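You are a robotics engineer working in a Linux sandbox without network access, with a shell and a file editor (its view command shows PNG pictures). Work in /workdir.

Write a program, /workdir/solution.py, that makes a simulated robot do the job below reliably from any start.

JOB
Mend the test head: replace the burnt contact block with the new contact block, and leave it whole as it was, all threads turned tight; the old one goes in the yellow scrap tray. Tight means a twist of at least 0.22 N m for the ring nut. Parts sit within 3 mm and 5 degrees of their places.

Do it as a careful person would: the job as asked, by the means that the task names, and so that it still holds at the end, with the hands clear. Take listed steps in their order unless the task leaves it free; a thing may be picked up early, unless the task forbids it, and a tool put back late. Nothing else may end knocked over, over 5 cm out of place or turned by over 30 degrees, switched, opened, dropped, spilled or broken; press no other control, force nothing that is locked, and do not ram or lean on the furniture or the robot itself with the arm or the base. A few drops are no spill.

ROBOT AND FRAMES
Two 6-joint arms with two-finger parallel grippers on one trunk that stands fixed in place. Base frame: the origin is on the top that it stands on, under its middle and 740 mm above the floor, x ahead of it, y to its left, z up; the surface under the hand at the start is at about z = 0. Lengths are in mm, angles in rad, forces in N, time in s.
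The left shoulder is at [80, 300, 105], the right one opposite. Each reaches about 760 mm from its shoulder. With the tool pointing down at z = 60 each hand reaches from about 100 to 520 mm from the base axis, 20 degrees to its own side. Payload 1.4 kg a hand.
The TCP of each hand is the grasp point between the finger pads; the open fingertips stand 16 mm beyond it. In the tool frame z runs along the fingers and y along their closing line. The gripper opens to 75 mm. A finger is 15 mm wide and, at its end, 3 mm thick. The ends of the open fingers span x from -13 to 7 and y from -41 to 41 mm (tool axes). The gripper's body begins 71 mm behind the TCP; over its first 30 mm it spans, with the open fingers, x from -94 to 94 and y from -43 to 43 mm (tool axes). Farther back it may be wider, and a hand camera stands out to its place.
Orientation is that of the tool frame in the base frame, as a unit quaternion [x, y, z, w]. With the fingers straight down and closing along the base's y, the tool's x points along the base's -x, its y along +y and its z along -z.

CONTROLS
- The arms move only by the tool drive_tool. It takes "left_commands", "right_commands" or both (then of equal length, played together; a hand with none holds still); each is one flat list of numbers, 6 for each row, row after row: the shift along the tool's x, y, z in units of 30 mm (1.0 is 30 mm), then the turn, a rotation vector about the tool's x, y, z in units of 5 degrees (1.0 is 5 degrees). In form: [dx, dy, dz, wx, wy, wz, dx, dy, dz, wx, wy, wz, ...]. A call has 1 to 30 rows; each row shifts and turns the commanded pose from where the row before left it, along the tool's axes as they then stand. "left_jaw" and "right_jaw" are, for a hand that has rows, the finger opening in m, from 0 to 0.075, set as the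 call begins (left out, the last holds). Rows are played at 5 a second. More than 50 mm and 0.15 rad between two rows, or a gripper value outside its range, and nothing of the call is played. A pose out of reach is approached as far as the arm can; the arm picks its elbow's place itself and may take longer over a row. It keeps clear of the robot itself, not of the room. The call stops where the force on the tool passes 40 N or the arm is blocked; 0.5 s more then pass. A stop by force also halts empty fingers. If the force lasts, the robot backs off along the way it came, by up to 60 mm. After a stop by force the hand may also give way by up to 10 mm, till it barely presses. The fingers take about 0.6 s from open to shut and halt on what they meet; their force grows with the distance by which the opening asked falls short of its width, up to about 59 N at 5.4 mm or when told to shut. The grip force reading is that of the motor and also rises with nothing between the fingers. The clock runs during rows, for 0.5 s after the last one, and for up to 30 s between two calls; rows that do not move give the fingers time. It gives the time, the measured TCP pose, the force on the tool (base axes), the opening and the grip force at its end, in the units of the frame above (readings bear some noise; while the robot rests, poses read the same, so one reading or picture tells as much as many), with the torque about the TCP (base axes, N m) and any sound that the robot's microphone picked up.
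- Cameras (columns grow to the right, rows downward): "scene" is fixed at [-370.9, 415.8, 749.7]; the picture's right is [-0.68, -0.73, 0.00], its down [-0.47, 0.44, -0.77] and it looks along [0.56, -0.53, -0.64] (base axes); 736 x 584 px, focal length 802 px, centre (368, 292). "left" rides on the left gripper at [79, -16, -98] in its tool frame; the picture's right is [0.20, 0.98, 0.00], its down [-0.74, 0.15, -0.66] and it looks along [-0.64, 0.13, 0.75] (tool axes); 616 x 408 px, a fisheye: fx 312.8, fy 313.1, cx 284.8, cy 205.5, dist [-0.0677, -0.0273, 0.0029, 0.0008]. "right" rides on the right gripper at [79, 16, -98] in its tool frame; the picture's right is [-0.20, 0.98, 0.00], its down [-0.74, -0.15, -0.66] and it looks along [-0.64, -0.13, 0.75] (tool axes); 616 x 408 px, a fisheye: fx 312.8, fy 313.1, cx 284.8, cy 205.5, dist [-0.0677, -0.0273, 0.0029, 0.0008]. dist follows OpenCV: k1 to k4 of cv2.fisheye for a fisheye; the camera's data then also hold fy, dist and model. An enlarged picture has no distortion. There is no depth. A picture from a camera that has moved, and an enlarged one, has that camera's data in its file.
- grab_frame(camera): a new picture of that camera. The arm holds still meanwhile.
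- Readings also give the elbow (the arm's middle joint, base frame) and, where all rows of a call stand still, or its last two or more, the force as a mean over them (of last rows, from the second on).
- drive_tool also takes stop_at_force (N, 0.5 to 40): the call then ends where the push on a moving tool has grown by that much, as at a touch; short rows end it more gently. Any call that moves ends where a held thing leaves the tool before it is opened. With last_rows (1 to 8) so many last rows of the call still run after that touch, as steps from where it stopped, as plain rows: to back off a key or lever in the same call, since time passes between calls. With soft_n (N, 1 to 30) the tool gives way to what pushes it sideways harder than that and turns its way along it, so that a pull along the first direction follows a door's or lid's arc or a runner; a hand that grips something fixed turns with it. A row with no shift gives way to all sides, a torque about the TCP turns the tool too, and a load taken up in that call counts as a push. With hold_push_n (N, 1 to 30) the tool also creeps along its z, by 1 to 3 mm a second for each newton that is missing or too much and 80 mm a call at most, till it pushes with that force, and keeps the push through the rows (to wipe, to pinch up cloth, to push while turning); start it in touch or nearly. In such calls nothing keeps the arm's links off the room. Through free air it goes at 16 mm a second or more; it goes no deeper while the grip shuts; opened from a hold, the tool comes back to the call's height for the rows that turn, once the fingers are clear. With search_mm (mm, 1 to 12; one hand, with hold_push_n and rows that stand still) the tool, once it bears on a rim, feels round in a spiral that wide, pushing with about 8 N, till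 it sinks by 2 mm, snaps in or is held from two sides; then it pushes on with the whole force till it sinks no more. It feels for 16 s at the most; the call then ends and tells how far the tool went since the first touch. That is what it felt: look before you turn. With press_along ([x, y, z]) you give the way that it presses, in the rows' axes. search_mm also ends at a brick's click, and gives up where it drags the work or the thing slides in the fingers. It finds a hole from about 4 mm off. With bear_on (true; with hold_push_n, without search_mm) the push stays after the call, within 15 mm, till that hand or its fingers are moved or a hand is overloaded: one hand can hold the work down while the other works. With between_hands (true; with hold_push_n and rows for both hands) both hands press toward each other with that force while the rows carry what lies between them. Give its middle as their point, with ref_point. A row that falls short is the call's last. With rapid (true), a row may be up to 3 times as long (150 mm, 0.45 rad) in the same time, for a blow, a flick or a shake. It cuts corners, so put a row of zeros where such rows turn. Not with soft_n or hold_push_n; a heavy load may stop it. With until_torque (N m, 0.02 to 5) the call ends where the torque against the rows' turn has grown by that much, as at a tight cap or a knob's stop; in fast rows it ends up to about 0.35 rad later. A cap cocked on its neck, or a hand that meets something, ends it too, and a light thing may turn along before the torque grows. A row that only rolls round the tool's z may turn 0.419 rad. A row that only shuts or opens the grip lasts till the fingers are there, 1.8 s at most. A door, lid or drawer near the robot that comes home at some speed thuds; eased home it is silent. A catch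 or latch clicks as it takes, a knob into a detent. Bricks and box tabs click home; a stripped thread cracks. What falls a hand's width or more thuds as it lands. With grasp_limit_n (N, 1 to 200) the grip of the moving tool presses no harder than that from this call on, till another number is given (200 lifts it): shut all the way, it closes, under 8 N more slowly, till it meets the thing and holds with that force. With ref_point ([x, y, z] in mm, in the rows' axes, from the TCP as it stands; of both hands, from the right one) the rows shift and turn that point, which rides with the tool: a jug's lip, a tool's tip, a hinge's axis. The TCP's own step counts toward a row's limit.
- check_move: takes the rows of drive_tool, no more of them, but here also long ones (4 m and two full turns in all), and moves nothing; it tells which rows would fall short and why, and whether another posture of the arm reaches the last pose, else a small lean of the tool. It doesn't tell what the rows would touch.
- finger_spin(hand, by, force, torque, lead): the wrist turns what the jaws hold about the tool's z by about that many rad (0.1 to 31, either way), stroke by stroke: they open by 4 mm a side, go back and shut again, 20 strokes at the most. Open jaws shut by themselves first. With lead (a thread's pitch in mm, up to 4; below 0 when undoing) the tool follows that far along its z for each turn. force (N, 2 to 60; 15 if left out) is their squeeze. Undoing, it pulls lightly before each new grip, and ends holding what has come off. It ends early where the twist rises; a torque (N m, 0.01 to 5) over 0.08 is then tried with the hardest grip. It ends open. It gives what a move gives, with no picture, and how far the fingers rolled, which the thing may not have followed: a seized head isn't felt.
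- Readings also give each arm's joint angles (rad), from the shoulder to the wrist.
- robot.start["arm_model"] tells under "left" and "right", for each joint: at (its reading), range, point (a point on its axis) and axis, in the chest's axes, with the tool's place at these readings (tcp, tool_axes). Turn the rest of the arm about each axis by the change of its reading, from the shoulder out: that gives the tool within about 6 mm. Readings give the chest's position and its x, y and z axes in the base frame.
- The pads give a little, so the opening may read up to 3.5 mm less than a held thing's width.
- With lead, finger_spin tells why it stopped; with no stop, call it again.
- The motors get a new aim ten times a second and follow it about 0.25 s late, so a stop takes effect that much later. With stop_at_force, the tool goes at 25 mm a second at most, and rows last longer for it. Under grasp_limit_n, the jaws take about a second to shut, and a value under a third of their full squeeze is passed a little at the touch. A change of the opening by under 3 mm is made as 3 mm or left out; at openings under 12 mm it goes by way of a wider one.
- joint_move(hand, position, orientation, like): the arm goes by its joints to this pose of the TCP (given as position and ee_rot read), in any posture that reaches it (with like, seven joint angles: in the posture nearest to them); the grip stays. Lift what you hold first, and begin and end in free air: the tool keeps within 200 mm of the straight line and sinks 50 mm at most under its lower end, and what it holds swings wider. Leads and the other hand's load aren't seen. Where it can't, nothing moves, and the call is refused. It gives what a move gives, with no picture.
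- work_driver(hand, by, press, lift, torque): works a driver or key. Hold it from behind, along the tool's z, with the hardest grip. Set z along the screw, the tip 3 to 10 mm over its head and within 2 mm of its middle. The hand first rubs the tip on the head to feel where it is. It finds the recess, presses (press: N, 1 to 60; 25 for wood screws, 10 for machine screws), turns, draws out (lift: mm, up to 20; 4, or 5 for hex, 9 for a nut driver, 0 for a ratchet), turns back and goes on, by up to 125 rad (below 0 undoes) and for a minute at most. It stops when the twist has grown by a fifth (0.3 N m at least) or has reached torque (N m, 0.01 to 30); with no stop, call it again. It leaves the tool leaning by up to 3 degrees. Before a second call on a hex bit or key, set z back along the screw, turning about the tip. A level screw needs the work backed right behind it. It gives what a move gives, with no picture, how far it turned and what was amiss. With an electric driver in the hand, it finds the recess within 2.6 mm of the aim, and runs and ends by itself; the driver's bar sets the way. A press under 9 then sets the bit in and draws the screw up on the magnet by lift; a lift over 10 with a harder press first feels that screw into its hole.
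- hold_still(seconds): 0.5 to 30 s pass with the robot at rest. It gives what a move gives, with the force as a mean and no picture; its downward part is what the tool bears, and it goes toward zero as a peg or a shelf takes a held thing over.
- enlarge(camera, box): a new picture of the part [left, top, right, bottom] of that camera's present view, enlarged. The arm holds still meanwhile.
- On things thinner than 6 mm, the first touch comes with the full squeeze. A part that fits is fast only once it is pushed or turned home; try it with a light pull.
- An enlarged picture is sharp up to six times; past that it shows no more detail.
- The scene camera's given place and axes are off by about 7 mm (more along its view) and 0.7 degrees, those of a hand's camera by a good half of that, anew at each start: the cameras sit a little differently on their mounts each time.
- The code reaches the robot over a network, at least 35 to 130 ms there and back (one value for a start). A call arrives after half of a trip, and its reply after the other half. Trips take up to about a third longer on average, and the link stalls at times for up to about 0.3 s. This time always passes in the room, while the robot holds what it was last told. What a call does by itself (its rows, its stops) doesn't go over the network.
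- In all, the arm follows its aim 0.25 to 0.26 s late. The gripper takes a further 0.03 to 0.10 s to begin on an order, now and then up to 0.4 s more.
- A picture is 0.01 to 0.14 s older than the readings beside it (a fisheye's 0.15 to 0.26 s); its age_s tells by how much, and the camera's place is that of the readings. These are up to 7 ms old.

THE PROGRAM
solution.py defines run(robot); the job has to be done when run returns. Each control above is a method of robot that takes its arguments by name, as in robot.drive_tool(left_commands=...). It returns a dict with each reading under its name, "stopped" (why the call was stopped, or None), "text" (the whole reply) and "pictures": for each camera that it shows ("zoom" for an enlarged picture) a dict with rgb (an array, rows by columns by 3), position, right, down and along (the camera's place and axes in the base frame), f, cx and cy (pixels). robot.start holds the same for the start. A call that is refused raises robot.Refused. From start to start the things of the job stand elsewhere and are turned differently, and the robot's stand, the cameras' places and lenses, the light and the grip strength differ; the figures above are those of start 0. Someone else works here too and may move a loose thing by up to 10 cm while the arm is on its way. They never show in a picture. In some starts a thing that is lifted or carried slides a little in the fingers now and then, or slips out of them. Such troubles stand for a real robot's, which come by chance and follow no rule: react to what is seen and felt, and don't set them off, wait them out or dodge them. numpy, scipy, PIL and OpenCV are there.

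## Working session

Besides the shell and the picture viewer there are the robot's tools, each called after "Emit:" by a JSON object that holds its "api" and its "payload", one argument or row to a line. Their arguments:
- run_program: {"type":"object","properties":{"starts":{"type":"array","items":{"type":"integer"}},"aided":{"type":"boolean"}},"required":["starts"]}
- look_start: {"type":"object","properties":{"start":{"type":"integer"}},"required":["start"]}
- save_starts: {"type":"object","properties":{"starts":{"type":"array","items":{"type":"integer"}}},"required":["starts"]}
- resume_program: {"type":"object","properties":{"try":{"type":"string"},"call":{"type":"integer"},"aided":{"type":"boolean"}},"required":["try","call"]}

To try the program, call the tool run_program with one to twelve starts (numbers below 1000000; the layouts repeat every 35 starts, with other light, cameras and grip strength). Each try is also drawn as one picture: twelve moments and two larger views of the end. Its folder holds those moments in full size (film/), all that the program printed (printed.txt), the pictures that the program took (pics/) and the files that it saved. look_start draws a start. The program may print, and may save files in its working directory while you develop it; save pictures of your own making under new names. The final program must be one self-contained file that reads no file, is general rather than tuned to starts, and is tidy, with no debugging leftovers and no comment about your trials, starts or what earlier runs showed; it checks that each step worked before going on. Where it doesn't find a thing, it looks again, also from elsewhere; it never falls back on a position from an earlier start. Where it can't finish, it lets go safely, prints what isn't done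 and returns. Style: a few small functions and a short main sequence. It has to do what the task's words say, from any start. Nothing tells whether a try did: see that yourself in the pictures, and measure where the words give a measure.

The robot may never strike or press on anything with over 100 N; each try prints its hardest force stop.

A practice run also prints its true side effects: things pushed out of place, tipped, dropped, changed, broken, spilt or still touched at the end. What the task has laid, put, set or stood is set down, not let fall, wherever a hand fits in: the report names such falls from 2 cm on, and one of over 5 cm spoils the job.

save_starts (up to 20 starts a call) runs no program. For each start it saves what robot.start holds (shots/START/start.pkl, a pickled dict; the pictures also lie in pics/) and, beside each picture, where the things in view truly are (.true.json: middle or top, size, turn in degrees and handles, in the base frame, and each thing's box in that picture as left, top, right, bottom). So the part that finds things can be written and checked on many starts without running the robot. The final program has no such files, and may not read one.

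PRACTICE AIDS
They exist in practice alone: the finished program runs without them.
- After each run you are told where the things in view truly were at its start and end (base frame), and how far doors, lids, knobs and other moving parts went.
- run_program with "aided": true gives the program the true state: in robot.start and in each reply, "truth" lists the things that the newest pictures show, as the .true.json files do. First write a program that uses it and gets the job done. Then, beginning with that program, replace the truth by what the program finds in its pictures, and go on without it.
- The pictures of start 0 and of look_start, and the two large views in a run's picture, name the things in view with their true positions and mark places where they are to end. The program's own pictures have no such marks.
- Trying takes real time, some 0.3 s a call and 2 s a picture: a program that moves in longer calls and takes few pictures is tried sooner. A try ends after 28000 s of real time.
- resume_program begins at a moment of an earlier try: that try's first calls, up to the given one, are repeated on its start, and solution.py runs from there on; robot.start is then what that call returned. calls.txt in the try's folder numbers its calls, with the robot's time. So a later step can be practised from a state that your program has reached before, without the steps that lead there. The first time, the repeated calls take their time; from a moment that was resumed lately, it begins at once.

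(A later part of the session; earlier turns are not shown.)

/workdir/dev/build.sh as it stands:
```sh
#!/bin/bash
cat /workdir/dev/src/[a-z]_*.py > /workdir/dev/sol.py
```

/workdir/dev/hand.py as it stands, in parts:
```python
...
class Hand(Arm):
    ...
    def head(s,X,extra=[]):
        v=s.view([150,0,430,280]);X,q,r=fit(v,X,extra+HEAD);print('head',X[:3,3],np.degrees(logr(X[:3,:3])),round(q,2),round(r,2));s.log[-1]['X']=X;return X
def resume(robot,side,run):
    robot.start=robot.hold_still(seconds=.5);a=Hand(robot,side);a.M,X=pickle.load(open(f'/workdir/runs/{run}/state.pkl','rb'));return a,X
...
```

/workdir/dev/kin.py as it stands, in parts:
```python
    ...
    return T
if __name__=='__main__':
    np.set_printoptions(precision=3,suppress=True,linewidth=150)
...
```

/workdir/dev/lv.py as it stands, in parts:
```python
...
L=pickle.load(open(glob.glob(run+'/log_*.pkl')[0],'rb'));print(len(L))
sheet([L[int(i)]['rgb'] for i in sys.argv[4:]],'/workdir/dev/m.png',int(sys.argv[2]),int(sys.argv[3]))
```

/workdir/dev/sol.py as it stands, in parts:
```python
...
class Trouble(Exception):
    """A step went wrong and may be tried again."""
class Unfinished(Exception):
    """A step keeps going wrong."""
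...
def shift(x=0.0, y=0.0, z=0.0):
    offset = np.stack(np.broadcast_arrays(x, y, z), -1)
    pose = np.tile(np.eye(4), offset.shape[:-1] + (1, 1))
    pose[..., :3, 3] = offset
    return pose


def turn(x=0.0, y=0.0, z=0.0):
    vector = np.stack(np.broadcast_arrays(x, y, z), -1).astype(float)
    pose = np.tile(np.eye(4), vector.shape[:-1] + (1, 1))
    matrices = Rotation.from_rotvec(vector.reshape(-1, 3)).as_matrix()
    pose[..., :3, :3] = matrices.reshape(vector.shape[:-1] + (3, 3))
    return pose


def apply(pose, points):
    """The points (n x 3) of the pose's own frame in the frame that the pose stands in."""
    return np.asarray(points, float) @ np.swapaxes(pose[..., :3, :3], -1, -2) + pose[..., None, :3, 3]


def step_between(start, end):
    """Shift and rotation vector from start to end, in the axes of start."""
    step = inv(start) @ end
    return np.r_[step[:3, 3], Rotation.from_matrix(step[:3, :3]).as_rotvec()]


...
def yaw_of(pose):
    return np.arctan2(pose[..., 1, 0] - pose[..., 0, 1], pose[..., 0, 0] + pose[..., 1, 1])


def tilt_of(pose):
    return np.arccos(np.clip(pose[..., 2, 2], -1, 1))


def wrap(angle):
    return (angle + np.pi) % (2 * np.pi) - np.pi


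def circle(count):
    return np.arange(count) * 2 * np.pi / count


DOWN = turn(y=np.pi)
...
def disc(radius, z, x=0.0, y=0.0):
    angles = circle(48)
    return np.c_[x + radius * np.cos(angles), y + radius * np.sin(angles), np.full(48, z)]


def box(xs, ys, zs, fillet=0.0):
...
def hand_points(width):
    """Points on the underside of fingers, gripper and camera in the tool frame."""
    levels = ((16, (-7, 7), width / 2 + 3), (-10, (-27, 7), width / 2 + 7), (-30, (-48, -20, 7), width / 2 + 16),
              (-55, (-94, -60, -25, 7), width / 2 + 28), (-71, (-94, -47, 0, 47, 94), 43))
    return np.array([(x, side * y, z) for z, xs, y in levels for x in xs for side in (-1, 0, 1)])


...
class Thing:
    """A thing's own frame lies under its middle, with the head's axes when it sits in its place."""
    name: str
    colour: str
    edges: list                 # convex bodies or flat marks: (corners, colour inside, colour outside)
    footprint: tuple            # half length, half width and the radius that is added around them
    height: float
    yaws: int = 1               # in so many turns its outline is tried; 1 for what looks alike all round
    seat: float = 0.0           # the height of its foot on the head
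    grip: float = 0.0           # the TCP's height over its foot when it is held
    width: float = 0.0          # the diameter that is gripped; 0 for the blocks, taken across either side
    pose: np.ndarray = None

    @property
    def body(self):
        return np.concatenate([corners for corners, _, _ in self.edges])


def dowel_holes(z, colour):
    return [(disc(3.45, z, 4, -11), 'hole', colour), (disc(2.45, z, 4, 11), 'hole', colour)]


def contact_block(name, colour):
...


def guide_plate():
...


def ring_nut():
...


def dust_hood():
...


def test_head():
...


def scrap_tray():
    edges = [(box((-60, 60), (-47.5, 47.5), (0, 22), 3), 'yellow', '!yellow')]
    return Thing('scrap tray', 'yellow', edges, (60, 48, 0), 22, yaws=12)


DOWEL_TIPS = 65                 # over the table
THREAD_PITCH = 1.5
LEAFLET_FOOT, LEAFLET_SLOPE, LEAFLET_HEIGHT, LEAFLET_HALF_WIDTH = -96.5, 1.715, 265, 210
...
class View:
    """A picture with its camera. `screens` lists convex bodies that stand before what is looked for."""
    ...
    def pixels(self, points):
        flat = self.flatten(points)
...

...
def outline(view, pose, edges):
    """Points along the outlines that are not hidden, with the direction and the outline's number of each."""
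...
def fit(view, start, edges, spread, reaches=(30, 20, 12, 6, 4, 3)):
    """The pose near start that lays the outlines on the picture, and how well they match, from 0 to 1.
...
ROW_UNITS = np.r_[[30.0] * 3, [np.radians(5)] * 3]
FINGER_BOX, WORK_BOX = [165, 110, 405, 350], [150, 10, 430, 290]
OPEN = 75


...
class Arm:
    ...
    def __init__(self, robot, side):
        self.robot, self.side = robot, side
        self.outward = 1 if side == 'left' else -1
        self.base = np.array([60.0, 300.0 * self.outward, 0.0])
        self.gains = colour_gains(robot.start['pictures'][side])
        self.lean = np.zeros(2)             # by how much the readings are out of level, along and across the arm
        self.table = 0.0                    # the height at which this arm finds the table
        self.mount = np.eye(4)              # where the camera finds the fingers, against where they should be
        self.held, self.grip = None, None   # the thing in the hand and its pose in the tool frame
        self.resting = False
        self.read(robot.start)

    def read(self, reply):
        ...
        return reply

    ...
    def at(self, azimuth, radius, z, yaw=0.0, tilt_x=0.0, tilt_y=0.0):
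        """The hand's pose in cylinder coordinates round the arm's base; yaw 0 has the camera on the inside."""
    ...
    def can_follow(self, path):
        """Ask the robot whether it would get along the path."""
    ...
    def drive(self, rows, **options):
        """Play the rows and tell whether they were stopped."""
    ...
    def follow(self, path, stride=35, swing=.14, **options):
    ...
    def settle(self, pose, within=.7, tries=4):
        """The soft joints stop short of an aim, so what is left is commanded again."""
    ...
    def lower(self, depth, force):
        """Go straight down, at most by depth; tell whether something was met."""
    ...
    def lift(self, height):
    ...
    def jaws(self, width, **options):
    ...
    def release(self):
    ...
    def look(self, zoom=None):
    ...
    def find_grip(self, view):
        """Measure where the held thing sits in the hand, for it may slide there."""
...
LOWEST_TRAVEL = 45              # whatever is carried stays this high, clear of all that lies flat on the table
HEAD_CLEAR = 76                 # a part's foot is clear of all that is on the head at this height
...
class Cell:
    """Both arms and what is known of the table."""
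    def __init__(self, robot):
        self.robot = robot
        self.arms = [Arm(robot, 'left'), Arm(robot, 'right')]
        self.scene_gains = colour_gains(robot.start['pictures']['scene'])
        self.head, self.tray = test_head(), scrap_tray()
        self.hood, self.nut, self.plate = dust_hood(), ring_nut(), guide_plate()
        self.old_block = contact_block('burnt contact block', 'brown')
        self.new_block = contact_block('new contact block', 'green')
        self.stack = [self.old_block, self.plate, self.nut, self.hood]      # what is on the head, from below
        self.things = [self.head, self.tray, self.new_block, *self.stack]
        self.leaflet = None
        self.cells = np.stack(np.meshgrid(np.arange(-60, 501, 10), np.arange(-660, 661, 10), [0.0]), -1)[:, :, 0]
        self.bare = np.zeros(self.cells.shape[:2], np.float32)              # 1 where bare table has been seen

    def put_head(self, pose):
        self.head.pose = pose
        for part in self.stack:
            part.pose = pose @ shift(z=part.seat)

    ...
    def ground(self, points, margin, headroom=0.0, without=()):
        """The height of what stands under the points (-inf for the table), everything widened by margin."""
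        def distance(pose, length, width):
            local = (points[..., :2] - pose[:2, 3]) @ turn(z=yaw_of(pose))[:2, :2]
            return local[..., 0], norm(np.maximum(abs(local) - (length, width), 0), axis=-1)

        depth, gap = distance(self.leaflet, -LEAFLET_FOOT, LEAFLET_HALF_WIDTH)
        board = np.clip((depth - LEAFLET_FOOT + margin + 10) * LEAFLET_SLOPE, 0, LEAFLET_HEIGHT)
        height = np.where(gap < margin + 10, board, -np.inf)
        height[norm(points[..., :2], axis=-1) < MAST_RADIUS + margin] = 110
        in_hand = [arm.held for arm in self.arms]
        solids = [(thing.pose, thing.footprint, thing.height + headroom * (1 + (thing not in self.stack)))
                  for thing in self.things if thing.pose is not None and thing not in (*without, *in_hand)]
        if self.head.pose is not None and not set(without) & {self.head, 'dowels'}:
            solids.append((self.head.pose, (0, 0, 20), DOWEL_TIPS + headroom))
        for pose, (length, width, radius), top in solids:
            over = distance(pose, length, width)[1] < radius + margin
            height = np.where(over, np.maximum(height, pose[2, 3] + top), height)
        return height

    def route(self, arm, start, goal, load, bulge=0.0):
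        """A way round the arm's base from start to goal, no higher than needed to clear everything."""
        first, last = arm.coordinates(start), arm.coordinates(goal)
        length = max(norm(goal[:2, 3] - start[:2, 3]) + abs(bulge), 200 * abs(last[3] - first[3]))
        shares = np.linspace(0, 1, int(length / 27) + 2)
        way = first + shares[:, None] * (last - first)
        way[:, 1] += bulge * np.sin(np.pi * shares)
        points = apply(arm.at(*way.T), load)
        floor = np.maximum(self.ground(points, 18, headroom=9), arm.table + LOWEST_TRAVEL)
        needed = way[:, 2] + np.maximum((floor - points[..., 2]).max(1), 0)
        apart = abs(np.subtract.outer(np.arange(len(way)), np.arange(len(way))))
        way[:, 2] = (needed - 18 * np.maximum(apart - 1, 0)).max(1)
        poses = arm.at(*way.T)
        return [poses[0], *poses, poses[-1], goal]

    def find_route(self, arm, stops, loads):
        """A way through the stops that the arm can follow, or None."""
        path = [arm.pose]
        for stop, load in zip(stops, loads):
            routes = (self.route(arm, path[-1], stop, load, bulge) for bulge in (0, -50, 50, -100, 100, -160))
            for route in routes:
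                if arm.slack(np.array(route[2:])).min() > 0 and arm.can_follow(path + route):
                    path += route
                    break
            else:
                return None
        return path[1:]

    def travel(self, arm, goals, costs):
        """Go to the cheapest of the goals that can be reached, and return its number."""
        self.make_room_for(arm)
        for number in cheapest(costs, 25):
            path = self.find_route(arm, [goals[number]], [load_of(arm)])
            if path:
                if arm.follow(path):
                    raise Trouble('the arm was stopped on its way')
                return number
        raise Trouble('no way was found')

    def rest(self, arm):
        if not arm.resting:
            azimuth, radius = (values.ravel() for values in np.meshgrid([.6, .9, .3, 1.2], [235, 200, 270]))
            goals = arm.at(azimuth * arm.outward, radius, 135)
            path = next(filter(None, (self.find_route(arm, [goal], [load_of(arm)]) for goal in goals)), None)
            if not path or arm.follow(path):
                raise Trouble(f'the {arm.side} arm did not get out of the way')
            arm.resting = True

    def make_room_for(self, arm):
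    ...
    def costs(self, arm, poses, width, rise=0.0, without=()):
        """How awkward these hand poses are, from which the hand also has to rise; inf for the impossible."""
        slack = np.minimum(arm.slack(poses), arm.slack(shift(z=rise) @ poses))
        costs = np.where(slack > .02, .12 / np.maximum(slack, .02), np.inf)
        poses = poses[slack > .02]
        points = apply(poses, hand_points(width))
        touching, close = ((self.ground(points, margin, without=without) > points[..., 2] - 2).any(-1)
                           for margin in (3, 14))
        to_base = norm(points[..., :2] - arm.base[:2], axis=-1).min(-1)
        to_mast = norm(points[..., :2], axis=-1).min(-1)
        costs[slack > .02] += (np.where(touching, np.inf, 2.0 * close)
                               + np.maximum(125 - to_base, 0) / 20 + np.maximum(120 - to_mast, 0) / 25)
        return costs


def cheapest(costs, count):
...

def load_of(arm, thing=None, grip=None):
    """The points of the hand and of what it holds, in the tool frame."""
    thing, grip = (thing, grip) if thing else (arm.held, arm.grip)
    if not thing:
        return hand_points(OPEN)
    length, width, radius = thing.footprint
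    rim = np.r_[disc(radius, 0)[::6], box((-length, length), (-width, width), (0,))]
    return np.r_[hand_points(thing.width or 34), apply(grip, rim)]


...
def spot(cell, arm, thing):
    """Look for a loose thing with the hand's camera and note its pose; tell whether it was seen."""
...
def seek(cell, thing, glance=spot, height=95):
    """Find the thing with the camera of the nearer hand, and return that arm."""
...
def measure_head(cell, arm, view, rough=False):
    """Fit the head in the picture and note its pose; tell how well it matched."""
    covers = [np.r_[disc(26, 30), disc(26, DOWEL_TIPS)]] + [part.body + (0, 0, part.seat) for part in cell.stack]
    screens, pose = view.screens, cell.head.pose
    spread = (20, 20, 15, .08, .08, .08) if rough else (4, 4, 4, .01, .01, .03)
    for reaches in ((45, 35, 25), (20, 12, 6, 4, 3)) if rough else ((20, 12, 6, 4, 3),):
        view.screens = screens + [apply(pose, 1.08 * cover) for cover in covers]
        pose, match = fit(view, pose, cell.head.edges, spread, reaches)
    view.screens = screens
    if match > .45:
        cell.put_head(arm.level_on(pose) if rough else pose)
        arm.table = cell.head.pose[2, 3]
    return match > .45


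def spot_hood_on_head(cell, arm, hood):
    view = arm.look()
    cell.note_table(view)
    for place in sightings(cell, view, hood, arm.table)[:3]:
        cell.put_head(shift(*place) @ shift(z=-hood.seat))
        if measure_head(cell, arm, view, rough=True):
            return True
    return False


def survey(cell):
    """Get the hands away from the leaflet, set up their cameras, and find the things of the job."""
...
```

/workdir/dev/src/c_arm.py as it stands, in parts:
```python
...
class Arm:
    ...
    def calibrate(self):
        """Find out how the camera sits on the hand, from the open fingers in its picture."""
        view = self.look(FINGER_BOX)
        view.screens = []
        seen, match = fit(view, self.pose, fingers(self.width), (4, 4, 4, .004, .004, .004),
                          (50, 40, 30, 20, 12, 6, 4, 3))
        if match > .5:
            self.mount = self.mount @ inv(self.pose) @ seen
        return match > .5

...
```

```bash
cd /workdir/dev/src; head -5 ../../runs/014_start1/calls.txt | cut -c1-200; tail -3 ../../runs/012_start3/calls.txt | cut -c1-200; df -h /workdir | tail -1
python3 - <<'E'
s=open('d_cell.py').read()
s=s.replace('''        in_hand = [arm.held for arm in self.arms]
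        solids = [(thing.pose, thing.footprint, thing.height + headroom * (1 + (thing not in self.stack)))
                  for thing in self.things if thing.pose is not None and thing not in (*without, *in_hand)]
        if self.head.pose is not None and not set(without) & {self.head, 'dowels'}:
            solids.append((self.head.pose, (0, 0, 20), DOWEL_TIPS + headroom))
        for pose, (length, width, radius), top in solids:
            over = distance(pose, length, width)[1] < radius + margin
            height = np.where(over, np.maximum(height, pose[2, 3] + top), height)
        return height
''','''        for thing in self.things:
            if thing.pose is not None and thing not in without:
                length, width, radius = thing.footprint
                top = thing.pose[2, 3] + thing.height + headroom * (1 if thing in self.on_head else 2)
                over = distance(thing.pose, length, width)[1] < radius + margin
                height = np.where(over, np.maximum(height, top), height)
        return height
''')
s=s.replace('''        self.things = [self.head, self.tray, self.new_block, *self.stack]
        self.leaflet = None
''','''        self.things = [self.head, self.dowels, self.tray, self.new_block, *self.stack]
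        self.leaflet = None
        self.head_seen_by = None
''')
s=s.replace("self.head, self.tray = test_head(), scrap_tray()","self.head, self.dowels, self.tray = test_head(), dowels(), scrap_tray()")
s=s.replace('''    def put_head(self, pose):
        self.head.pose = pose
        for part in self.stack:
''','''    @property
    def on_head(self):
        return [self.dowels, *self.stack]

    def put_head(self, pose):
        self.head.pose = pose
        for part in self.on_head:
''')
s=s.replace('''    def route(self, arm, start, goal, load, bulge=0.0):
        """A way round the arm's base from start to goal, no higher than needed to clear everything."""''','''    def route(self, arm, start, goal, thing, grip, bulge):
        """A way round the arm's base, with or without a thing in the hand, no higher than it has to be."""''')
s=s.replace('''        points = apply(arm.at(*way.T), load)
        floor = np.maximum(self.ground(points, 18, headroom=9), arm.table + LOWEST_TRAVEL)''','''        points = apply(arm.at(*way.T), swept_points(thing, grip))
        floor = np.maximum(self.ground(points, 18, headroom=9, without=[thing]), arm.table + LOWEST_TRAVEL)''')
s=s.replace('''    def find_route(self, arm, stops, loads):
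        """A way through the stops that the arm can follow, or None."""
        path = [arm.pose]
        for stop, load in zip(stops, loads):
            routes = (self.route(arm, path[-1], stop, load, bulge) for bulge in (0, -50, 50, -100, 100, -160))
            for route in routes:
''','''    def find_route(self, arm, *legs):
        """A way that the arm can follow, or None. Each leg is a goal, the thing carried there and its grip."""
        path = [arm.pose]
        for leg in legs:
            for bulge in (0, -50, 50, -100, 100, -160):
                route = self.route(arm, path[-1], *leg, bulge)
''')
s=s.replace("self.find_route(arm, [goals[number]], [load_of(arm)])","self.find_route(arm, (goals[number], arm.held, arm.grip))")
s=s.replace("self.find_route(arm, [goal], [load_of(arm)])","self.find_route(arm, (goal, arm.held, arm.grip))")
s=s.replace("self.ground(points, margin, without=without)","self.ground(points, margin, without=[arm.held, *without])")
a=s.index('def load_of(')
s=s[:a]+'''def swept_points(thing, grip):
    """The points of the hand and of what it holds, in the tool frame."""
    if not thing:
        return hand_points(OPEN)
    length, width, radius = thing.footprint
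    rim = np.r_[disc(radius, 0)[::6], box((-length, length), (-width, width), (0,))]
    return np.r_[hand_points(thing.opening), apply(grip, rim)]
'''
open('d_cell.py','w').write(s)
s=open('a_head.py').read()
s=s.replace('''        return np.concatenate([corners for corners, _, _ in self.edges])
''','''        return np.concatenate([corners for corners, _, _ in self.edges])

    @property
    def opening(self):
        return min((self.width or 34) + 20, OPEN)
''')
s=s.replace('''def scrap_tray():''','''def dowels():
    return Thing('dowels', 'pale', [(np.r_[disc(24, 0), disc(24, 10), disc(18, 31)], None, None)], (0, 0, 20), 31, seat=34)


def scrap_tray():''')
s=s.replace("DOWEL_TIPS = 65                 # over the table\n","OPEN = 75\n")
open('a_head.py','w').write(s)
s=open('c_arm.py').read()
s=s.replace("OPEN = 75\n","")
s=s.replace("        self.resting = False\n        self.read(robot.start)","        self.held_width = 0.0\n        self.resting = False\n        self.read(robot.start)")
open('c_arm.py','w').write(s)
s=open('e_find.py').read()
s=s.replace("    covers = [np.r_[disc(26, 30), disc(26, DOWEL_TIPS)]] + [part.body + (0, 0, part.seat) for part in cell.stack]\n","    covers = [part.body * (1.1, 1.1, 1) + (0, 0, part.seat) for part in cell.on_head]\n")
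s=s.replace("apply(pose, 1.08 * cover)","apply(pose, cover)")
s=s.replace('''        arm.table = cell.head.pose[2, 3]
    return match > .45
''','''        arm.table = cell.head.pose[2, 3]
    cell.head_seen_by = arm if match > .45 else None
    return match > .45


def see_head(cell, arm):
    """Measure the head, and what the hand holds, from close by."""
    for zoom in [None] * (cell.head_seen_by is not arm) + [WORK_BOX]:
        view = arm.look(zoom)
        if arm.held and not arm.find_grip(view):
            raise Trouble(f'the {arm.held.name} is not where it should be in the hand')
        if not measure_head(cell, arm, view, rough=zoom is None):
            raise Trouble('the head was not recognised')
    return view
''')
s=s.replace('"""Fit the head in the picture and note its pose; tell how well it matched."""','"""Fit the head in the picture and note its pose; tell whether it matched."""')
open('e_find.py','w').write(s)
E
cat > f_steps.py <<'E'


# ---------------------------------------------------------------- taking and setting down

GRIP_FORCE = 40
DETOUR = 25                     # what it costs to set a part down and take it anew


def grasps(part):
    """Hand poses in the part's frame, the width gripped in each, and an extra cost for those that are slanted."""
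    yaw, pitch = (values.ravel() for values in np.meshgrid(circle(24 if part.width else 4), (0, -.25, .25, -.5, .5)))
    poses = shift(z=part.grip + 2 * abs(pitch)) @ turn(z=yaw) @ DOWN @ turn(y=pitch)
    widths = np.full(len(yaw), part.width) if part.width else np.where(abs(np.sin(yaw)) > .5, 24, 34)
    return poses, widths, 12 * abs(pitch)


def rise_from(cell, pose):
    """How far a part has to rise from this pose before it can travel."""
    at_head = norm(pose[..., :2, 3] - cell.head.pose[:2, 3], axis=-1) < 20
    return np.where(at_head, HEAD_CLEAR + cell.head.pose[2, 3] - pose[..., 2, 3], LOWEST_TRAVEL)


def hand_costs(cell, arm, part, poses, hands):
    """The costs of the hand poses (in the part's frame) for the part at these poses."""
    at_head = norm(poses[..., :2, 3] - cell.head.pose[:2, 3], axis=-1).max() < 20
    return cell.costs(arm, poses @ hands, part.opening, rise_from(cell, poses), [part] + cell.on_head * int(at_head))


def choose_grasp(cell, part, goals):
    """The arm and the grasp that best get the part to one of the goals or, failing that, off its place."""
    hands, widths, slants = grasps(part)
    options = []
    for arm in cell.arms:
        taking = hand_costs(cell, arm, part, part.pose, hands) + slants + 1.5 * arm.resting
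        if part in cell.stack:
            taking[slants > 0] = np.inf
        for number in cheapest(taking, 30):
            options.append((taking[number] + DETOUR, arm, number, None))
            if goals is not None and not slants[number]:
                putting = hand_costs(cell, arm, part, goals, hands[number])
                options += [(taking[number] + putting[n], arm, number, goals[n]) for n in cheapest(putting, 2)]
    options.sort(key=lambda option: option[0])
    for _, arm, number, goal in [o for o in options if o[3] is not None][:20] + [o for o in options if o[3] is None]:
        cell.make_room_for(arm)
        legs = [(part.pose @ hands[number], None, None)]
        if goal is not None:
            legs.append((goal @ hands[number], part, inv(hands[number])))
        if cell.find_route(arm, *legs):
            return arm, hands[number], widths[number]
    raise Trouble(f'no hand can take the {part.name}')


def close_on(arm, part, width):
    arm.jaws(0, grasp_limit_n=GRIP_FORCE)
    if not -4 < arm.width - width < 2.5:
        arm.jaws(part.opening)
        raise Trouble(f'the fingers did not close on the {part.name}')
    arm.held, arm.held_width, arm.grip = part, arm.width, inv(arm.pose) @ part.pose


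def take(cell, part, goals):
    """Get the part into the hand that can best bring it to one of the goals, and return that arm."""
    on_head = part in cell.stack
    if not on_head:
        seek(cell, part)
    arm, hand, width = choose_grasp(cell, part, goals)
    expected = part.pose
    arm.jaws(OPEN)
    cell.travel(arm, shift(z=[35, 28]) @ expected @ hand, np.zeros(2))
    if on_head:
        see_head(cell, arm)
    elif not spot(cell, arm, part):
        raise Trouble(f'the {part.name} is no longer there')
    change = step_between(expected, part.pose)
    if norm(change[:3]) > 30 or norm(change[3:]) > .3:
        raise Trouble(f'the {part.name} lies otherwise than it seemed')
    arm.jaws(min(width + 20, OPEN))
    arm.settle(shift(z=22) @ part.pose @ hand, within=1.5, tries=2)
    if arm.follow([part.pose @ hand], stop_at_force=8) and step_between(arm.pose, part.pose @ hand)[2] > 4:
        raise Trouble(f'the fingers met something beside the {part.name}')
    arm.settle(part.pose @ hand, within=1, tries=2)
    close_on(arm, part, width)
    if on_head:
        if part is cell.nut:
            unscrew(cell, arm)
        cell.stack.remove(part)
    arm.lift(rise_from(cell, arm.pose @ arm.grip) if on_head else 30)
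    return arm


def parking_places(cell, arm, part):
    """Poses on bare table for the part, away from everything else, and a cost for each."""
    radius = max(part.footprint) + 22
    kernel = cv2.getStructuringElement(cv2.MORPH_ELLIPSE, (int(radius / 5) | 1,) * 2).astype(np.float32)
    doubt = 1 - cv2.filter2D(cell.bare, -1, kernel / kernel.sum(), borderType=cv2.BORDER_CONSTANT)
    places, doubt = cell.cells[::2, ::2].reshape(-1, 3), doubt[::2, ::2].ravel()
    to_base = norm(places - arm.base, axis=1)
    costs = 60 * doubt + norm(places - cell.head.pose[:3, 3], axis=1) / 120 + abs(to_base - 270) / 80
    costs += np.maximum(200 - norm(places, axis=1), 0) / 20 + np.where((to_base < 170) | (to_base > 420), np.inf, 0)
    for room, cost in ((radius + 8, np.inf), (radius + 28, 1.5), (radius + 45, .7)):
        costs[np.isfinite(cell.ground(places, room, without=[part]))] += cost
    best = cheapest(costs, 30)
    poses = shift(*places[best, :2].T[..., None], arm.table) @ turn(z=circle(12))
    return poses.reshape(-1, 4, 4), np.repeat(costs[best], 12)


def set_down(cell, arm, poses, costs):
    """Carry the held part to the cheapest of the poses and let go of it once it stands."""
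    part, hand = arm.held, inv(arm.grip)
    number = cell.travel(arm, shift(z=LOWEST_TRAVEL) @ poses @ hand, costs + hand_costs(cell, arm, part, poses, hand))
    arm.find_grip(arm.look())
    goal = poses[number] @ inv(arm.grip)
    arm.settle(shift(z=25) @ goal, within=3, tries=2)
    if not arm.lower(50, force=5):
        raise Trouble(f'nothing was felt under the {part.name}')
    if arm.pose[2, 3] - goal[2, 3] > 12:
        cell.bare[norm(cell.cells - poses[number][:3, 3], axis=-1) < 50] = 0
        raise Trouble(f'something is in the way of the {part.name}')
    arm.release()
    arm.lift(25)


def park(cell, arm, goals=None):
    """Set the held part down on the table, so that it can be brought to one of the goals from there."""
    part = arm.held
    poses, costs = parking_places(cell, arm, part)
    if goals is not None and not part.width:
        hands = grasps(part)[0][:4]
        onward = [hand_costs(cell, other, part, poses[:, None], hands)
                  + hand_costs(cell, other, part, goals[:, None], hands).min(0) for other in cell.arms]
        costs = costs + np.minimum(np.min(onward, (0, 2)), DETOUR)
    set_down(cell, arm, poses, costs)


def in_tray(cell):
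    return cell.tray.pose @ shift(z=4) @ turn(z=circle(12))


def scrap(cell, arm):
    """Lay the held block in the middle of the tray and see that it lies there."""
    block = arm.held
    for _ in range(3):
        expected, hand = cell.tray.pose, inv(arm.grip)
        costs = hand_costs(cell, arm, block, in_tray(cell), hand, without=[cell.tray])
        cell.travel(arm, shift(z=LOWEST_TRAVEL + 15) @ in_tray(cell) @ hand, costs)
        if not spot(cell, arm, cell.tray):
            seek(cell, cell.tray)
        elif norm(cell.tray.pose[:2, 3] - expected[:2, 3]) < 25:
            break
    else:
        raise Trouble('the tray was not reached')
    set_down(cell, arm, in_tray(cell), np.zeros(12), without=[cell.tray])
    arm.lift(20)
    if not spot(cell, arm, block) or (abs(step_between(cell.tray.pose, block.pose)[:3]) > (48, 36, 14)).any():
        raise Trouble(f'the {block.name} is not seen in the tray')


# ---------------------------------------------------------------- the ring nut

RUN_DOWN_TORQUE, TIGHT_TORQUE = .15, .33


def wrench_pose(cell, yaw):
    return cell.head.pose @ shift(z=cell.nut.seat + cell.nut.grip + 2) @ turn(z=yaw) @ DOWN


def yaw_on_head(cell, arm, near):
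    return near + wrap(yaw_of(inv(cell.head.pose) @ arm.pose @ DOWN) - near)


def stroke_range(cell, arm):
    """The least and the greatest yaw to which the hand can turn round the nut."""
    now = yaw_on_head(cell, arm, 0)
    limits = []
    for way in (-1, 1):
        yaws = now + way * np.arange(0, 4, .15)
        costs = cell.costs(arm, wrench_pose(cell, yaws), OPEN, HEAD_CLEAR - cell.nut.seat, cell.on_head)
        count = max(np.argmin(np.r_[np.isfinite(costs), False]), 1)
        while count > 1 and not arm.can_follow(wrench_pose(cell, yaws[:count] + way * .1)):
            count -= 1
        limits.append(yaws[count - 1])
    if limits[1] - limits[0] < .6:
        raise Trouble('the hand has no room to turn the nut')
    return limits


def roll(arm, angle, pace=.3, **options):
    """Turn about the nut's axis, counterclockwise from above if the angle is positive, along with the thread."""
    count = int(abs(angle) / pace) + 1
    climb = angle / (2 * np.pi) * THREAD_PITCH * bool(arm.held)
    return arm.drive(np.tile(np.array([0, 0, -climb, 0, 0, -angle]) / count / ROW_UNITS, (count, 1)), **options)


def take_nut_anew(cell, arm, yaw, middle):
    arm.release()
    roll(arm, yaw - yaw_on_head(cell, arm, middle), pace=.4)
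    arm.settle(wrench_pose(cell, yaw), within=1.2, tries=3)
    close_on(arm, cell.nut, cell.nut.width)


def unscrew(cell, arm):
    """Turn the nut back stroke by stroke until a light pull lifts it."""
    first, last = stroke_range(cell, arm)
    middle, turned = (first + last) / 2, 0
    while turned < 8 * 2 * np.pi:
        angle = last - yaw_on_head(cell, arm, middle)
        roll(arm, angle)
        turned += angle
        height = arm.pose[2, 3]
        arm.lift(12)
        if arm.pose[2, 3] - height > 4:
            return
        take_nut_anew(cell, arm, first, middle)
    arm.release()
    raise Trouble('the ring nut does not come off')


def screw_on(cell, arm):
    """Run the nut down its thread stroke by stroke, then turn it tight."""
    last, first = stroke_range(cell, arm)
    middle, turned = (first + last) / 2, 0
    while turned < 8 * 2 * np.pi:
        angle = last - yaw_on_head(cell, arm, middle)
        if roll(arm, angle, pace=.2, hold_push_n=4, until_torque=RUN_DOWN_TORQUE):
            break
        turned -= angle
        take_nut_anew(cell, arm, first, middle)
    else:
        raise Trouble('the ring nut does not take the thread')
    take_nut_anew(cell, arm, middle, middle)
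    if not roll(arm, last - middle, pace=.04, until_torque=TIGHT_TORQUE):
        raise Trouble('the ring nut did not get tight')


# ---------------------------------------------------------------- putting parts on the head

def on_seat(cell, part):
    return cell.head.pose @ shift(z=part.seat) @ turn(z=circle(24 if part is cell.nut else 1))


def line_up(cell, arm, height, yaw):
    """Bring the held part over the middle of the head, its foot at that height."""
    for _ in range(6):
        see_head(cell, arm)
        goal = cell.head.pose @ shift(z=height) @ turn(z=yaw)
        error = step_between(goal, arm.pose @ arm.grip)
        if norm(error[:2]) < .5 and abs(error[2]) < 2 and norm(error[3:]) < .015:
            return
        arm.settle(goal @ inv(arm.grip), within=.3, tries=6)


def foot_height(cell, arm):
    return (inv(cell.head.pose) @ arm.pose @ arm.grip)[2, 3]


def fit_on(cell, arm):
    """Lower the held part onto its seat, feeling for the way if it bears on a rim, and see that it sits."""
    part, hand = arm.held, inv(arm.grip)
    seats = on_seat(cell, part)
    number = cell.travel(arm, shift(z=HEAD_CLEAR - part.seat) @ seats @ hand, hand_costs(cell, arm, part, seats, hand))
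    top = max(other.seat + other.height for other in cell.on_head)
    deep_enough = part.seat + (9 if part is cell.nut else 3)
    for _ in range(3):
        line_up(cell, arm, top + 3, circle(len(seats))[number])
        arm.lower(top + 15 - part.seat, force=6)
        if foot_height(cell, arm) > deep_enough:
            arm.drive(np.zeros((3, 6)), hold_push_n=8, search_mm=3)
        if foot_height(cell, arm) < deep_enough:
            break
        arm.lift(top + 8 - foot_height(cell, arm))
    else:
        raise Trouble(f'the {part.name} does not go on')
    cell.stack.append(part)
    if part is cell.nut:
        screw_on(cell, arm)
    arm.release()
    arm.lift(35)
    check_seat(cell, arm, part)


def check_seat(cell, arm, part):
    view = see_head(cell, arm)
    seen, match = fit(view, part.pose, part.edges, (3, 3, 6, .05, .05, .05 if part.yaws > 1 else 1e-4))
    error = step_between(part.pose, seen)
    if match < .4 or norm(error[:3]) > 2.5 or norm(error[3:]) > .06:
        raise Trouble(f'the {part.name} does not sit as it should')


# ---------------------------------------------------------------- the job

def let_go(cell, goals=None):
    """Leave whatever the hands hold in a safe place."""
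    for arm in cell.arms:
        if arm.held in cell.stack:
            arm.release()
        elif arm.held:
            park(cell, arm, goals)
        if not arm.resting:
            arm.jaws(min(arm.width + 16, OPEN))


def bring(cell, part, deliver, goals=lambda: None):
    """Take the part and deliver it; after any trouble, set it down, look for it and begin again."""
    for attempt in range(8):
        try:
            if attempt:
                let_go(cell, goals())
            deliver(cell, take(cell, part, goals()))
            return
        except Trouble as trouble:
            print(f'Trying again: {trouble}.')
    raise Unfinished(f'the {part.name} could not be brought to its place')


def steps(cell):
    def set_aside(part):
        return f'take off the {part.name}', lambda: bring(cell, part, park)

    def put_on(part):
        return f'put on the {part.name}', lambda: bring(cell, part, fit_on, lambda: on_seat(cell, part))

    return [('find the parts', lambda: survey(cell)),
            set_aside(cell.hood), set_aside(cell.nut), set_aside(cell.plate),
            ('scrap the burnt block', lambda: bring(cell, cell.old_block, scrap, lambda: in_tray(cell))),
            put_on(cell.new_block), put_on(cell.plate), put_on(cell.nut), put_on(cell.hood)]


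def run(robot):
    cell = Cell(robot)
    to_do = steps(cell)
    try:
        while to_do:
            to_do[0][1]()
            to_do.pop(0)
        print('The test head is mended.')
    except (Trouble, Unfinished, robot.Refused) as reason:
        print(f'Stopped: {reason}. Not done: {", ".join(name for name, _ in to_do)}.')
    for _ in range(3):
        try:
            let_go(cell)
            for arm in cell.arms:
                cell.rest(arm)
            return
        except (Trouble, robot.Refused) as reason:
            print(f'The hands are not clear yet: {reason}.')
E
python3 - <<'E'
s=open('f_steps.py').read()
s=s.replace('''def hand_costs(cell, arm, part, poses, hands):
    """The costs of the hand poses (in the part's frame) for the part at these poses."""
    at_head = norm(poses[..., :2, 3] - cell.head.pose[:2, 3], axis=-1).max() < 20
    return cell.costs(arm, poses @ hands, part.opening, rise_from(cell, poses), [part] + cell.on_head * int(at_head))
''','''def hand_costs(cell, arm, part, poses, hands):
    """The costs of the hand poses (in the part's frame) for the part at these poses."""
    around = [thing for thing in (*cell.on_head, cell.tray)
              if thing.pose is not None and norm(poses[..., :2, 3] - thing.pose[:2, 3], axis=-1).max() < 20]
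    return cell.costs(arm, poses @ hands, part.opening, rise_from(cell, poses), [part, *around])
''')
s=s.replace(", without=[cell.tray])",")")
s=s.replace('''def in_tray(cell):
''','''def in_tray(cell):
    if cell.tray.pose is None:
        seek(cell, cell.tray)
''')
open('f_steps.py','w').write(s)
E
cd ..; ./build.sh; python3 -c "import sol"; wc -l sol.py
cat > wrap.py <<'E'
"""Development wrapper: logging, checkpoints, resume."""
import sys,pickle,time,traceback,functools
import numpy as np
import sol
np.set_printoptions(precision=1,suppress=True,linewidth=200)
class Proxy:
    def __init__(s,robot,n=0): s.r=robot;s.n=n;s.start=robot.start;s.Refused=robot.Refused;s.t=0;s.last={};s.checks=0
    def __getattr__(s,k):
        f=getattr(s.r,k)
        def call(**kw):
            s.n+=1;r=f(**kw)
            if k=='check_move':
                s.checks+=1
                if 'fall short' in r['text'] and VERB>1: log('   check:',r['text'][:150])
                return r
            s.t=r.get('time_s',s.t);s.last=r
            odd={a:b for a,b in r.items() if not a.startswith(('left_','right_','chest','time_s','text','stopped','truth','pictures','arm_model'))}
            if odd: log('   odd',k,str(odd)[:200])
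            if r.get('stopped') and (VERB>1 or 'as much as was asked' not in r['stopped']): log('   stop:',r['stopped'][:140])
            return r
        return call
P=None;VERB=1;FITS=[];PICS=[]
def log(*a): print(f'[{P.n} {P.t:.0f}]',*a,flush=True)
def fmt(T): return f'{T[:3,3]} y{np.degrees(sol.yaw_of(T)):.1f} t{np.degrees(sol.tilt_of(T)):.1f}'
def patch(o,name,after):
    f=getattr(o,name)
    @functools.wraps(f)
    def g(*a,**k):
        r=f(*a,**k);after(r,*a,**k);return r
    setattr(o,name,g)
LAST={}
def install():
    def vi(r,v,pic,gains,*a): v.id=len(PICS);PICS.append(dict(pic={k:x for k,x in pic.items() if k!='rgb'},png=sol.cv2.imencode('.png',pic['rgb'])[1],gains=gains,pose=v.pose,call=P.n))
    patch(sol.View,'__init__',vi)
    def fi(r,v,start,edges,spread,reaches=None):
        LAST['m']=r[1];LAST['id']=v.id
        if reaches is None or reaches[-1]==3: FITS.append(dict(id=v.id,start=start,pose=r[0],match=r[1],edges=edges,screens=list(v.screens),spread=spread))
    patch(sol,'fit',fi)
    m=lambda:f"m{LAST.get('m',0):.2f} #{LAST.get('id')}"
    patch(sol.Arm,'calibrate',lambda r,a:log(a.side,'mount',a.mount[:3,3],m()))
    patch(sol.Arm,'find_grip',lambda r,a,v:log('  grip',fmt(sol.inv(a.grip)@sol.DOWN),m()))
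    patch(sol,'measure_head',lambda r,c,a,v,rough=False:log('  head',fmt(c.head.pose),m(),'lean',np.degrees(a.lean) if rough else '',('held '+fmt(sol.inv(c.head.pose)@a.pose@a.grip)) if a.held else ''))
    patch(sol,'spot',lambda r,c,a,t:log('  spot',t.name,r,fmt(t.pose),f"m{max([f['match'] for f in FITS[-3:] if f['id']==len(PICS)-1]+[0]):.2f} #{len(PICS)-1}"))
    patch(sol,'find_leaflet',lambda r,v:log('leaflet',fmt(r)))
    patch(sol,'choose_grasp',lambda r,c,p,g:log(' grasp',p.name,r[0].side,fmt(r[1]@sol.DOWN),r[2]))
    patch(sol.Cell,'travel',lambda r,c,a,g,k:log('  travel',a.side,fmt(a.pose@sol.DOWN),'miss',sol.step_between(a.pose,g[r])[:3],f'cost {k[r]:.1f} rank {(k<k[r]).sum()}'))
    patch(sol,'close_on',lambda r,a,p,w:log('  closed',a.width,fmt(sol.inv(a.grip)@sol.DOWN)))
    patch(sol.Arm,'lower',lambda r,a,*x,**k:log('  lower',r,fmt(a.pose@a.grip) if a.held else '',P.last[a.side+'_ft_force']))
    patch(sol,'stroke_range',lambda r,c,a:log('  strokes',np.degrees(r)))
    patch(sol,'roll',lambda r,a,x,*y,**k:a.held and log(f'  roll {np.degrees(x):.0f}',r,fmt(a.pose@sol.DOWN),P.last[a.side+'_ft_force'],a.moment.tolist()))
    patch(sol,'check_seat',lambda r,c,a,p:log(' seat ok',p.name,fmt(sol.inv(p.pose)@FITS[-1]['pose']),m()))
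    ti=sol.Trouble.__init__
    sol.Trouble.__init__=lambda s,*a:(log('TROUBLE',*a),Exception.__init__(s,*a))[1]
def dump(cell,name):
    for o in (cell,*cell.arms): o.robot=None
    pickle.dump((cell,P.n),open(name,'wb'))
    for o in (cell,*cell.arms): o.robot=P
def main(robot,resume=None,stop=99,verb=1,extra=None):
    global P,VERB
    VERB=verb;P=Proxy(robot);install();first=0;t0=time.time()
    if resume:
        import glob
        cell,P.n=pickle.load(open(glob.glob(f'/workdir/runs/{resume[0]:03d}_*/cp{resume[1]}.pkl')[0],'rb'));first=resume[1]
        for o in (cell,*cell.arms): o.robot=P
        fresh=[sol.test_head(),sol.dowels(),sol.scrap_tray(),sol.dust_hood(),sol.ring_nut(),sol.guide_plate(),sol.contact_block('burnt contact block','brown'),sol.contact_block('new contact block','green')]
        for t in cell.things:
            for f in fresh:
                if f.name==t.name: t.__dict__.update({k:v for k,v in f.__dict__.items() if k!='pose'})
        sol.Cell=type('C',(),{'__new__':lambda *a:cell}) if False else sol.Cell
    real=sol.steps;Cell=sol.Cell
    def steps(c):
        out=[]
        for i,(name,f) in enumerate(real(c)):
            if first<=i<stop:
                def g(i=i,name=name,f=f):
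                    sol.Cell=Cell;dump(c,f'cp{i}.pkl');log(f'== {i} {name} (real {time.time()-t0:.0f}s, checks {P.checks})');f();dump(c,f'cp{i+1}.pkl')
                out.append((name,g))
        if extra: out.append(('extra',lambda:extra(c)))
        return out
    sol.steps=steps
    if resume: sol.Cell=lambda r:cell
    try: sol.run(P)
    except Exception: traceback.print_exc(file=sys.stdout)
    log(f'end real {time.time()-t0:.0f}s cpu {time.process_time():.0f}s')
    pickle.dump((PICS,FITS),open('fits.pkl','wb'))
E
cat > show.py <<'E'
"""show.py RUN cols width id...   draws the fits on the pictures"""
import sys,glob,pickle
from sol import *
def load(run): return pickle.load(open(glob.glob(f'/workdir/runs/{int(run):03d}_*/fits.pkl')[0],'rb'))
def view(p):
    v=View(dict(p['pic'],rgb=cv2.imdecode(p['png'],1)),p['gains']);v.pose=p['pose'];v.eye=v.pose[:3,3];return v
def draw(v,pose,edges,im,col=(255,255,0),sc=1):
    for p in v.pixels(apply(pose,outline(v,pose,edges)[0])): cv2.circle(im,tuple(np.round(((p+.5)*sc-.5)*16).astype(int).tolist()),14,col,-1,cv2.LINE_AA,4)
def sheet(ims,cols,w,out='/workdir/dev/m.png'):
    ims=[cv2.resize(i,(w,int(i.shape[0]*w/i.shape[1])),interpolation=cv2.INTER_AREA) for i in ims]
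    H=max(i.shape[0] for i in ims);M=np.zeros((H*((len(ims)+cols-1)//cols),w*cols,3),np.uint8)
    for k,i in enumerate(ims): M[k//cols*H:k//cols*H+i.shape[0],k%cols*w:k%cols*w+w]=i
    cv2.imwrite(out,M[...,::-1])
if __name__=='__main__':
    PICS,FITS=load(sys.argv[1]);ims=[]
    for i in map(int,sys.argv[4:]):
        v=view(PICS[i]);im=np.clip(v.image*1.15,0,255).astype(np.uint8);best={}
        for f in FITS:
            k=f['edges'][0][1:]+(len(f['edges']),)
            if f['id']==i and f['match']>=best.get(k,{'match':-1})['match']: best[k]=f
        for f in best.values(): v.screens=f['screens'];draw(v,f['pose'],f['edges'],im,(255,255,0) if f['match']>.45 else (255,0,255))
        cv2.putText(im,f"#{i} "+' '.join(f"{f['match']:.2f}" for f in best.values()),(5,25),0,.8,(255,255,255),2);ims.append(im)
    sheet(ims,int(sys.argv[2]),int(sys.argv[3]))
E
cat > mk.sh <<'E'
#!/bin/bash
# mk.sh "args for wrap.main"
/workdir/dev/build.sh
cat > /workdir/solution.py <<F
import sys; sys.path.insert(0,'/workdir/dev')
import wrap
def run(robot): wrap.main(robot,$1)
F
E
chmod +x mk.sh; ./mk.sh "verb=2"
```

```text
1 1.4 s drive_tool
2 2.1 s drive_tool
3 3.7 s drive_tool
4 3.8 s check_move
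5 3.8 s check_move
207 324.4 s enlarge
208 328.0 s drive_tool
209 328.1 s enlarge
/dev/vda        252G  1.8G   80G   3% /
1198 sol.py
```

Emit:
{"api": "run_program", "payload": {
  "starts": [3]
}}

```text
start 3: the program ran to its end; ended at 11 s after 12 calls; force stops 0; side effects: none; picture: runs/015_start3/film.png
truly, at the start (base frame, mm): new contact block middle [186.0, -59.0, 10.0], turned 54.0 degrees; dust hood middle [175.0, 100.0, 66.0], turned -90.0 degrees; yellow scrap tray top [225.0, -195.0, 4.0], turned -68.0 degrees; nest plate middle [455.0, -340.0, 9.0], turned -95.0 degrees; antistatic pad middle [155.0, 320.0, 4.0], turned -90.0 degrees; yellow scrap tray middle [225.0, -195.0, 11.0], turned -68.0 degrees; leaflet middle [415.0, 82.0, 133.0], turned -93.0 degrees
truly, at the end (base frame, mm): new contact block middle [186.0, -59.0, 10.0], turned 54.0 degrees; dust hood middle [175.0, 100.0, 66.0], turned -90.0 degrees; yellow scrap tray top [225.0, -195.0, 4.0], turned -68.0 degrees; antistatic pad middle [155.0, 320.0, 4.0], turned -90.0 degrees; nest plate middle [455.0, -340.0, 9.0], turned -95.0 degrees; yellow scrap tray middle [225.0, -195.0, 11.0], turned -68.0 degrees; leaflet middle [415.0, 82.0, 133.0], turned -93.0 degrees
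[0 0] == 0 find the parts (real 0s, checks 0)
[0 0] leaflet [415.   67.5   0. ] y-2.3 t0.0
[1 2]    odd drive_tool {"left joints allow a turn about the tool's z of": [2.269, -2.094]}
[2 3]    odd drive_tool {"right joints allow a turn about the tool's z of": [2.094, -2.094]}
[4 5]    odd drive_tool {"left joints allow a turn about the tool's z of": [2.094, -2.094]}
[6 6]    odd enlarge {'2.17 times; it has an f, cx and cy of its own': ''}
[6 6] left mount [-3.1 -0.9  3.5] m0.58 #3
[8 8]    odd grab_frame {'taken': ''}
[10 10]    odd drive_tool {"right joints allow a turn about the tool's z of": [2.094, -2.094]}
[12 11]    odd enlarge {'2.17 times; it has an f, cx and cy of its own': ''}
[12 11] right mount [0. 0. 0.] m0.50 #5
Stopped: the right camera does not show the fingers. Not done: find the parts, take off the dust hood, take off the ring nut, take off the guide plate, scrap the burnt block, put on the new contact block, put on the guide plate, put on the ring nut, put on the dust hood.
[12 11] end real 13s cpu 2s
```

```bash
cd /workdir/dev; python3 show.py 15 2 616 3 5; cat ../runs/015_start3/calls.txt | head -20; sed -i "s/if not a.startswith(('left_','right_','chest','time_s','text','stopped','truth','pictures','arm_model'))}/if not a.startswith(('left_','right_','chest','time_s','text','stopped','truth','pictures','arm_model','taken')) and 'joints allow' not in a and 'times; it has' not in a}/" wrap.py
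```

```text
1 1.7 s drive_tool
2 2.6 s drive_tool
3 2.7 s check_move
4 5.2 s drive_tool
5 6.3 s hold_still
6 6.3 s enlarge
7 7.5 s hold_still
8 7.5 s grab_frame
9 7.6 s check_move
10 10.3 s drive_tool
11 11.4 s hold_still
12 11.4 s enlarge
```

View /workdir/dev/m.png

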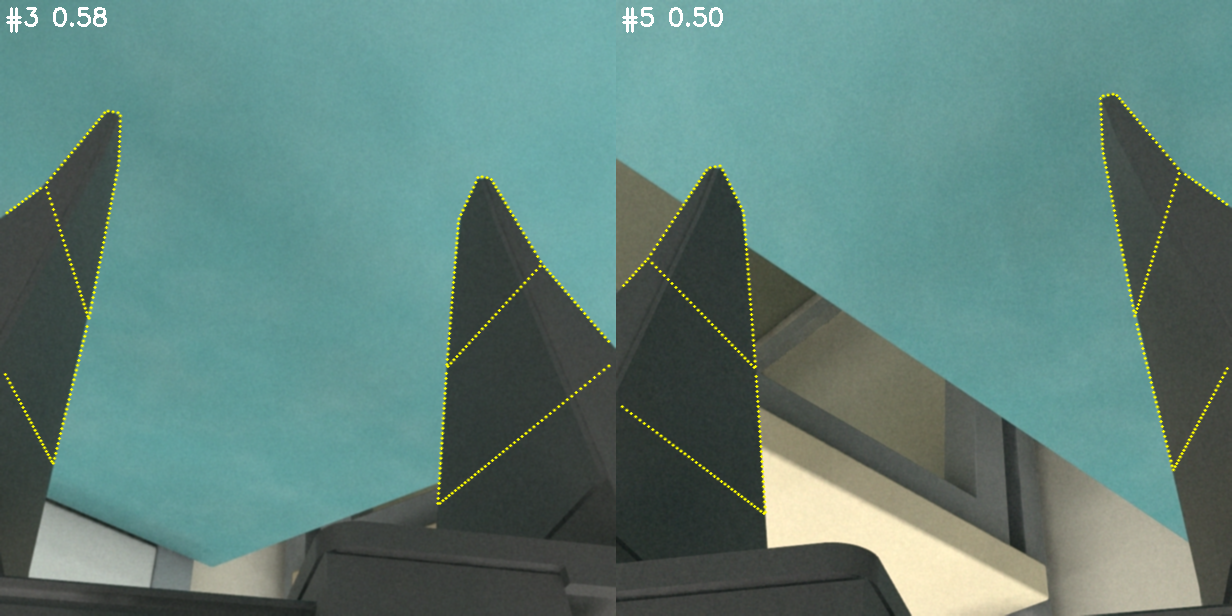

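```bash
cd /workdir/dev; python3 - <<'E'
s=open('src/c_arm.py').read()
s=s.replace('''        if match > .5:
            self.mount = self.mount @ inv(self.pose) @ seen
        return match > .5''','''        if match > .35:
            self.mount = self.mount @ inv(self.pose) @ seen
        return match > .35''')
open('src/c_arm.py','w').write(s)
E
./mk.sh "verb=2"
```

```text
(no output)
```

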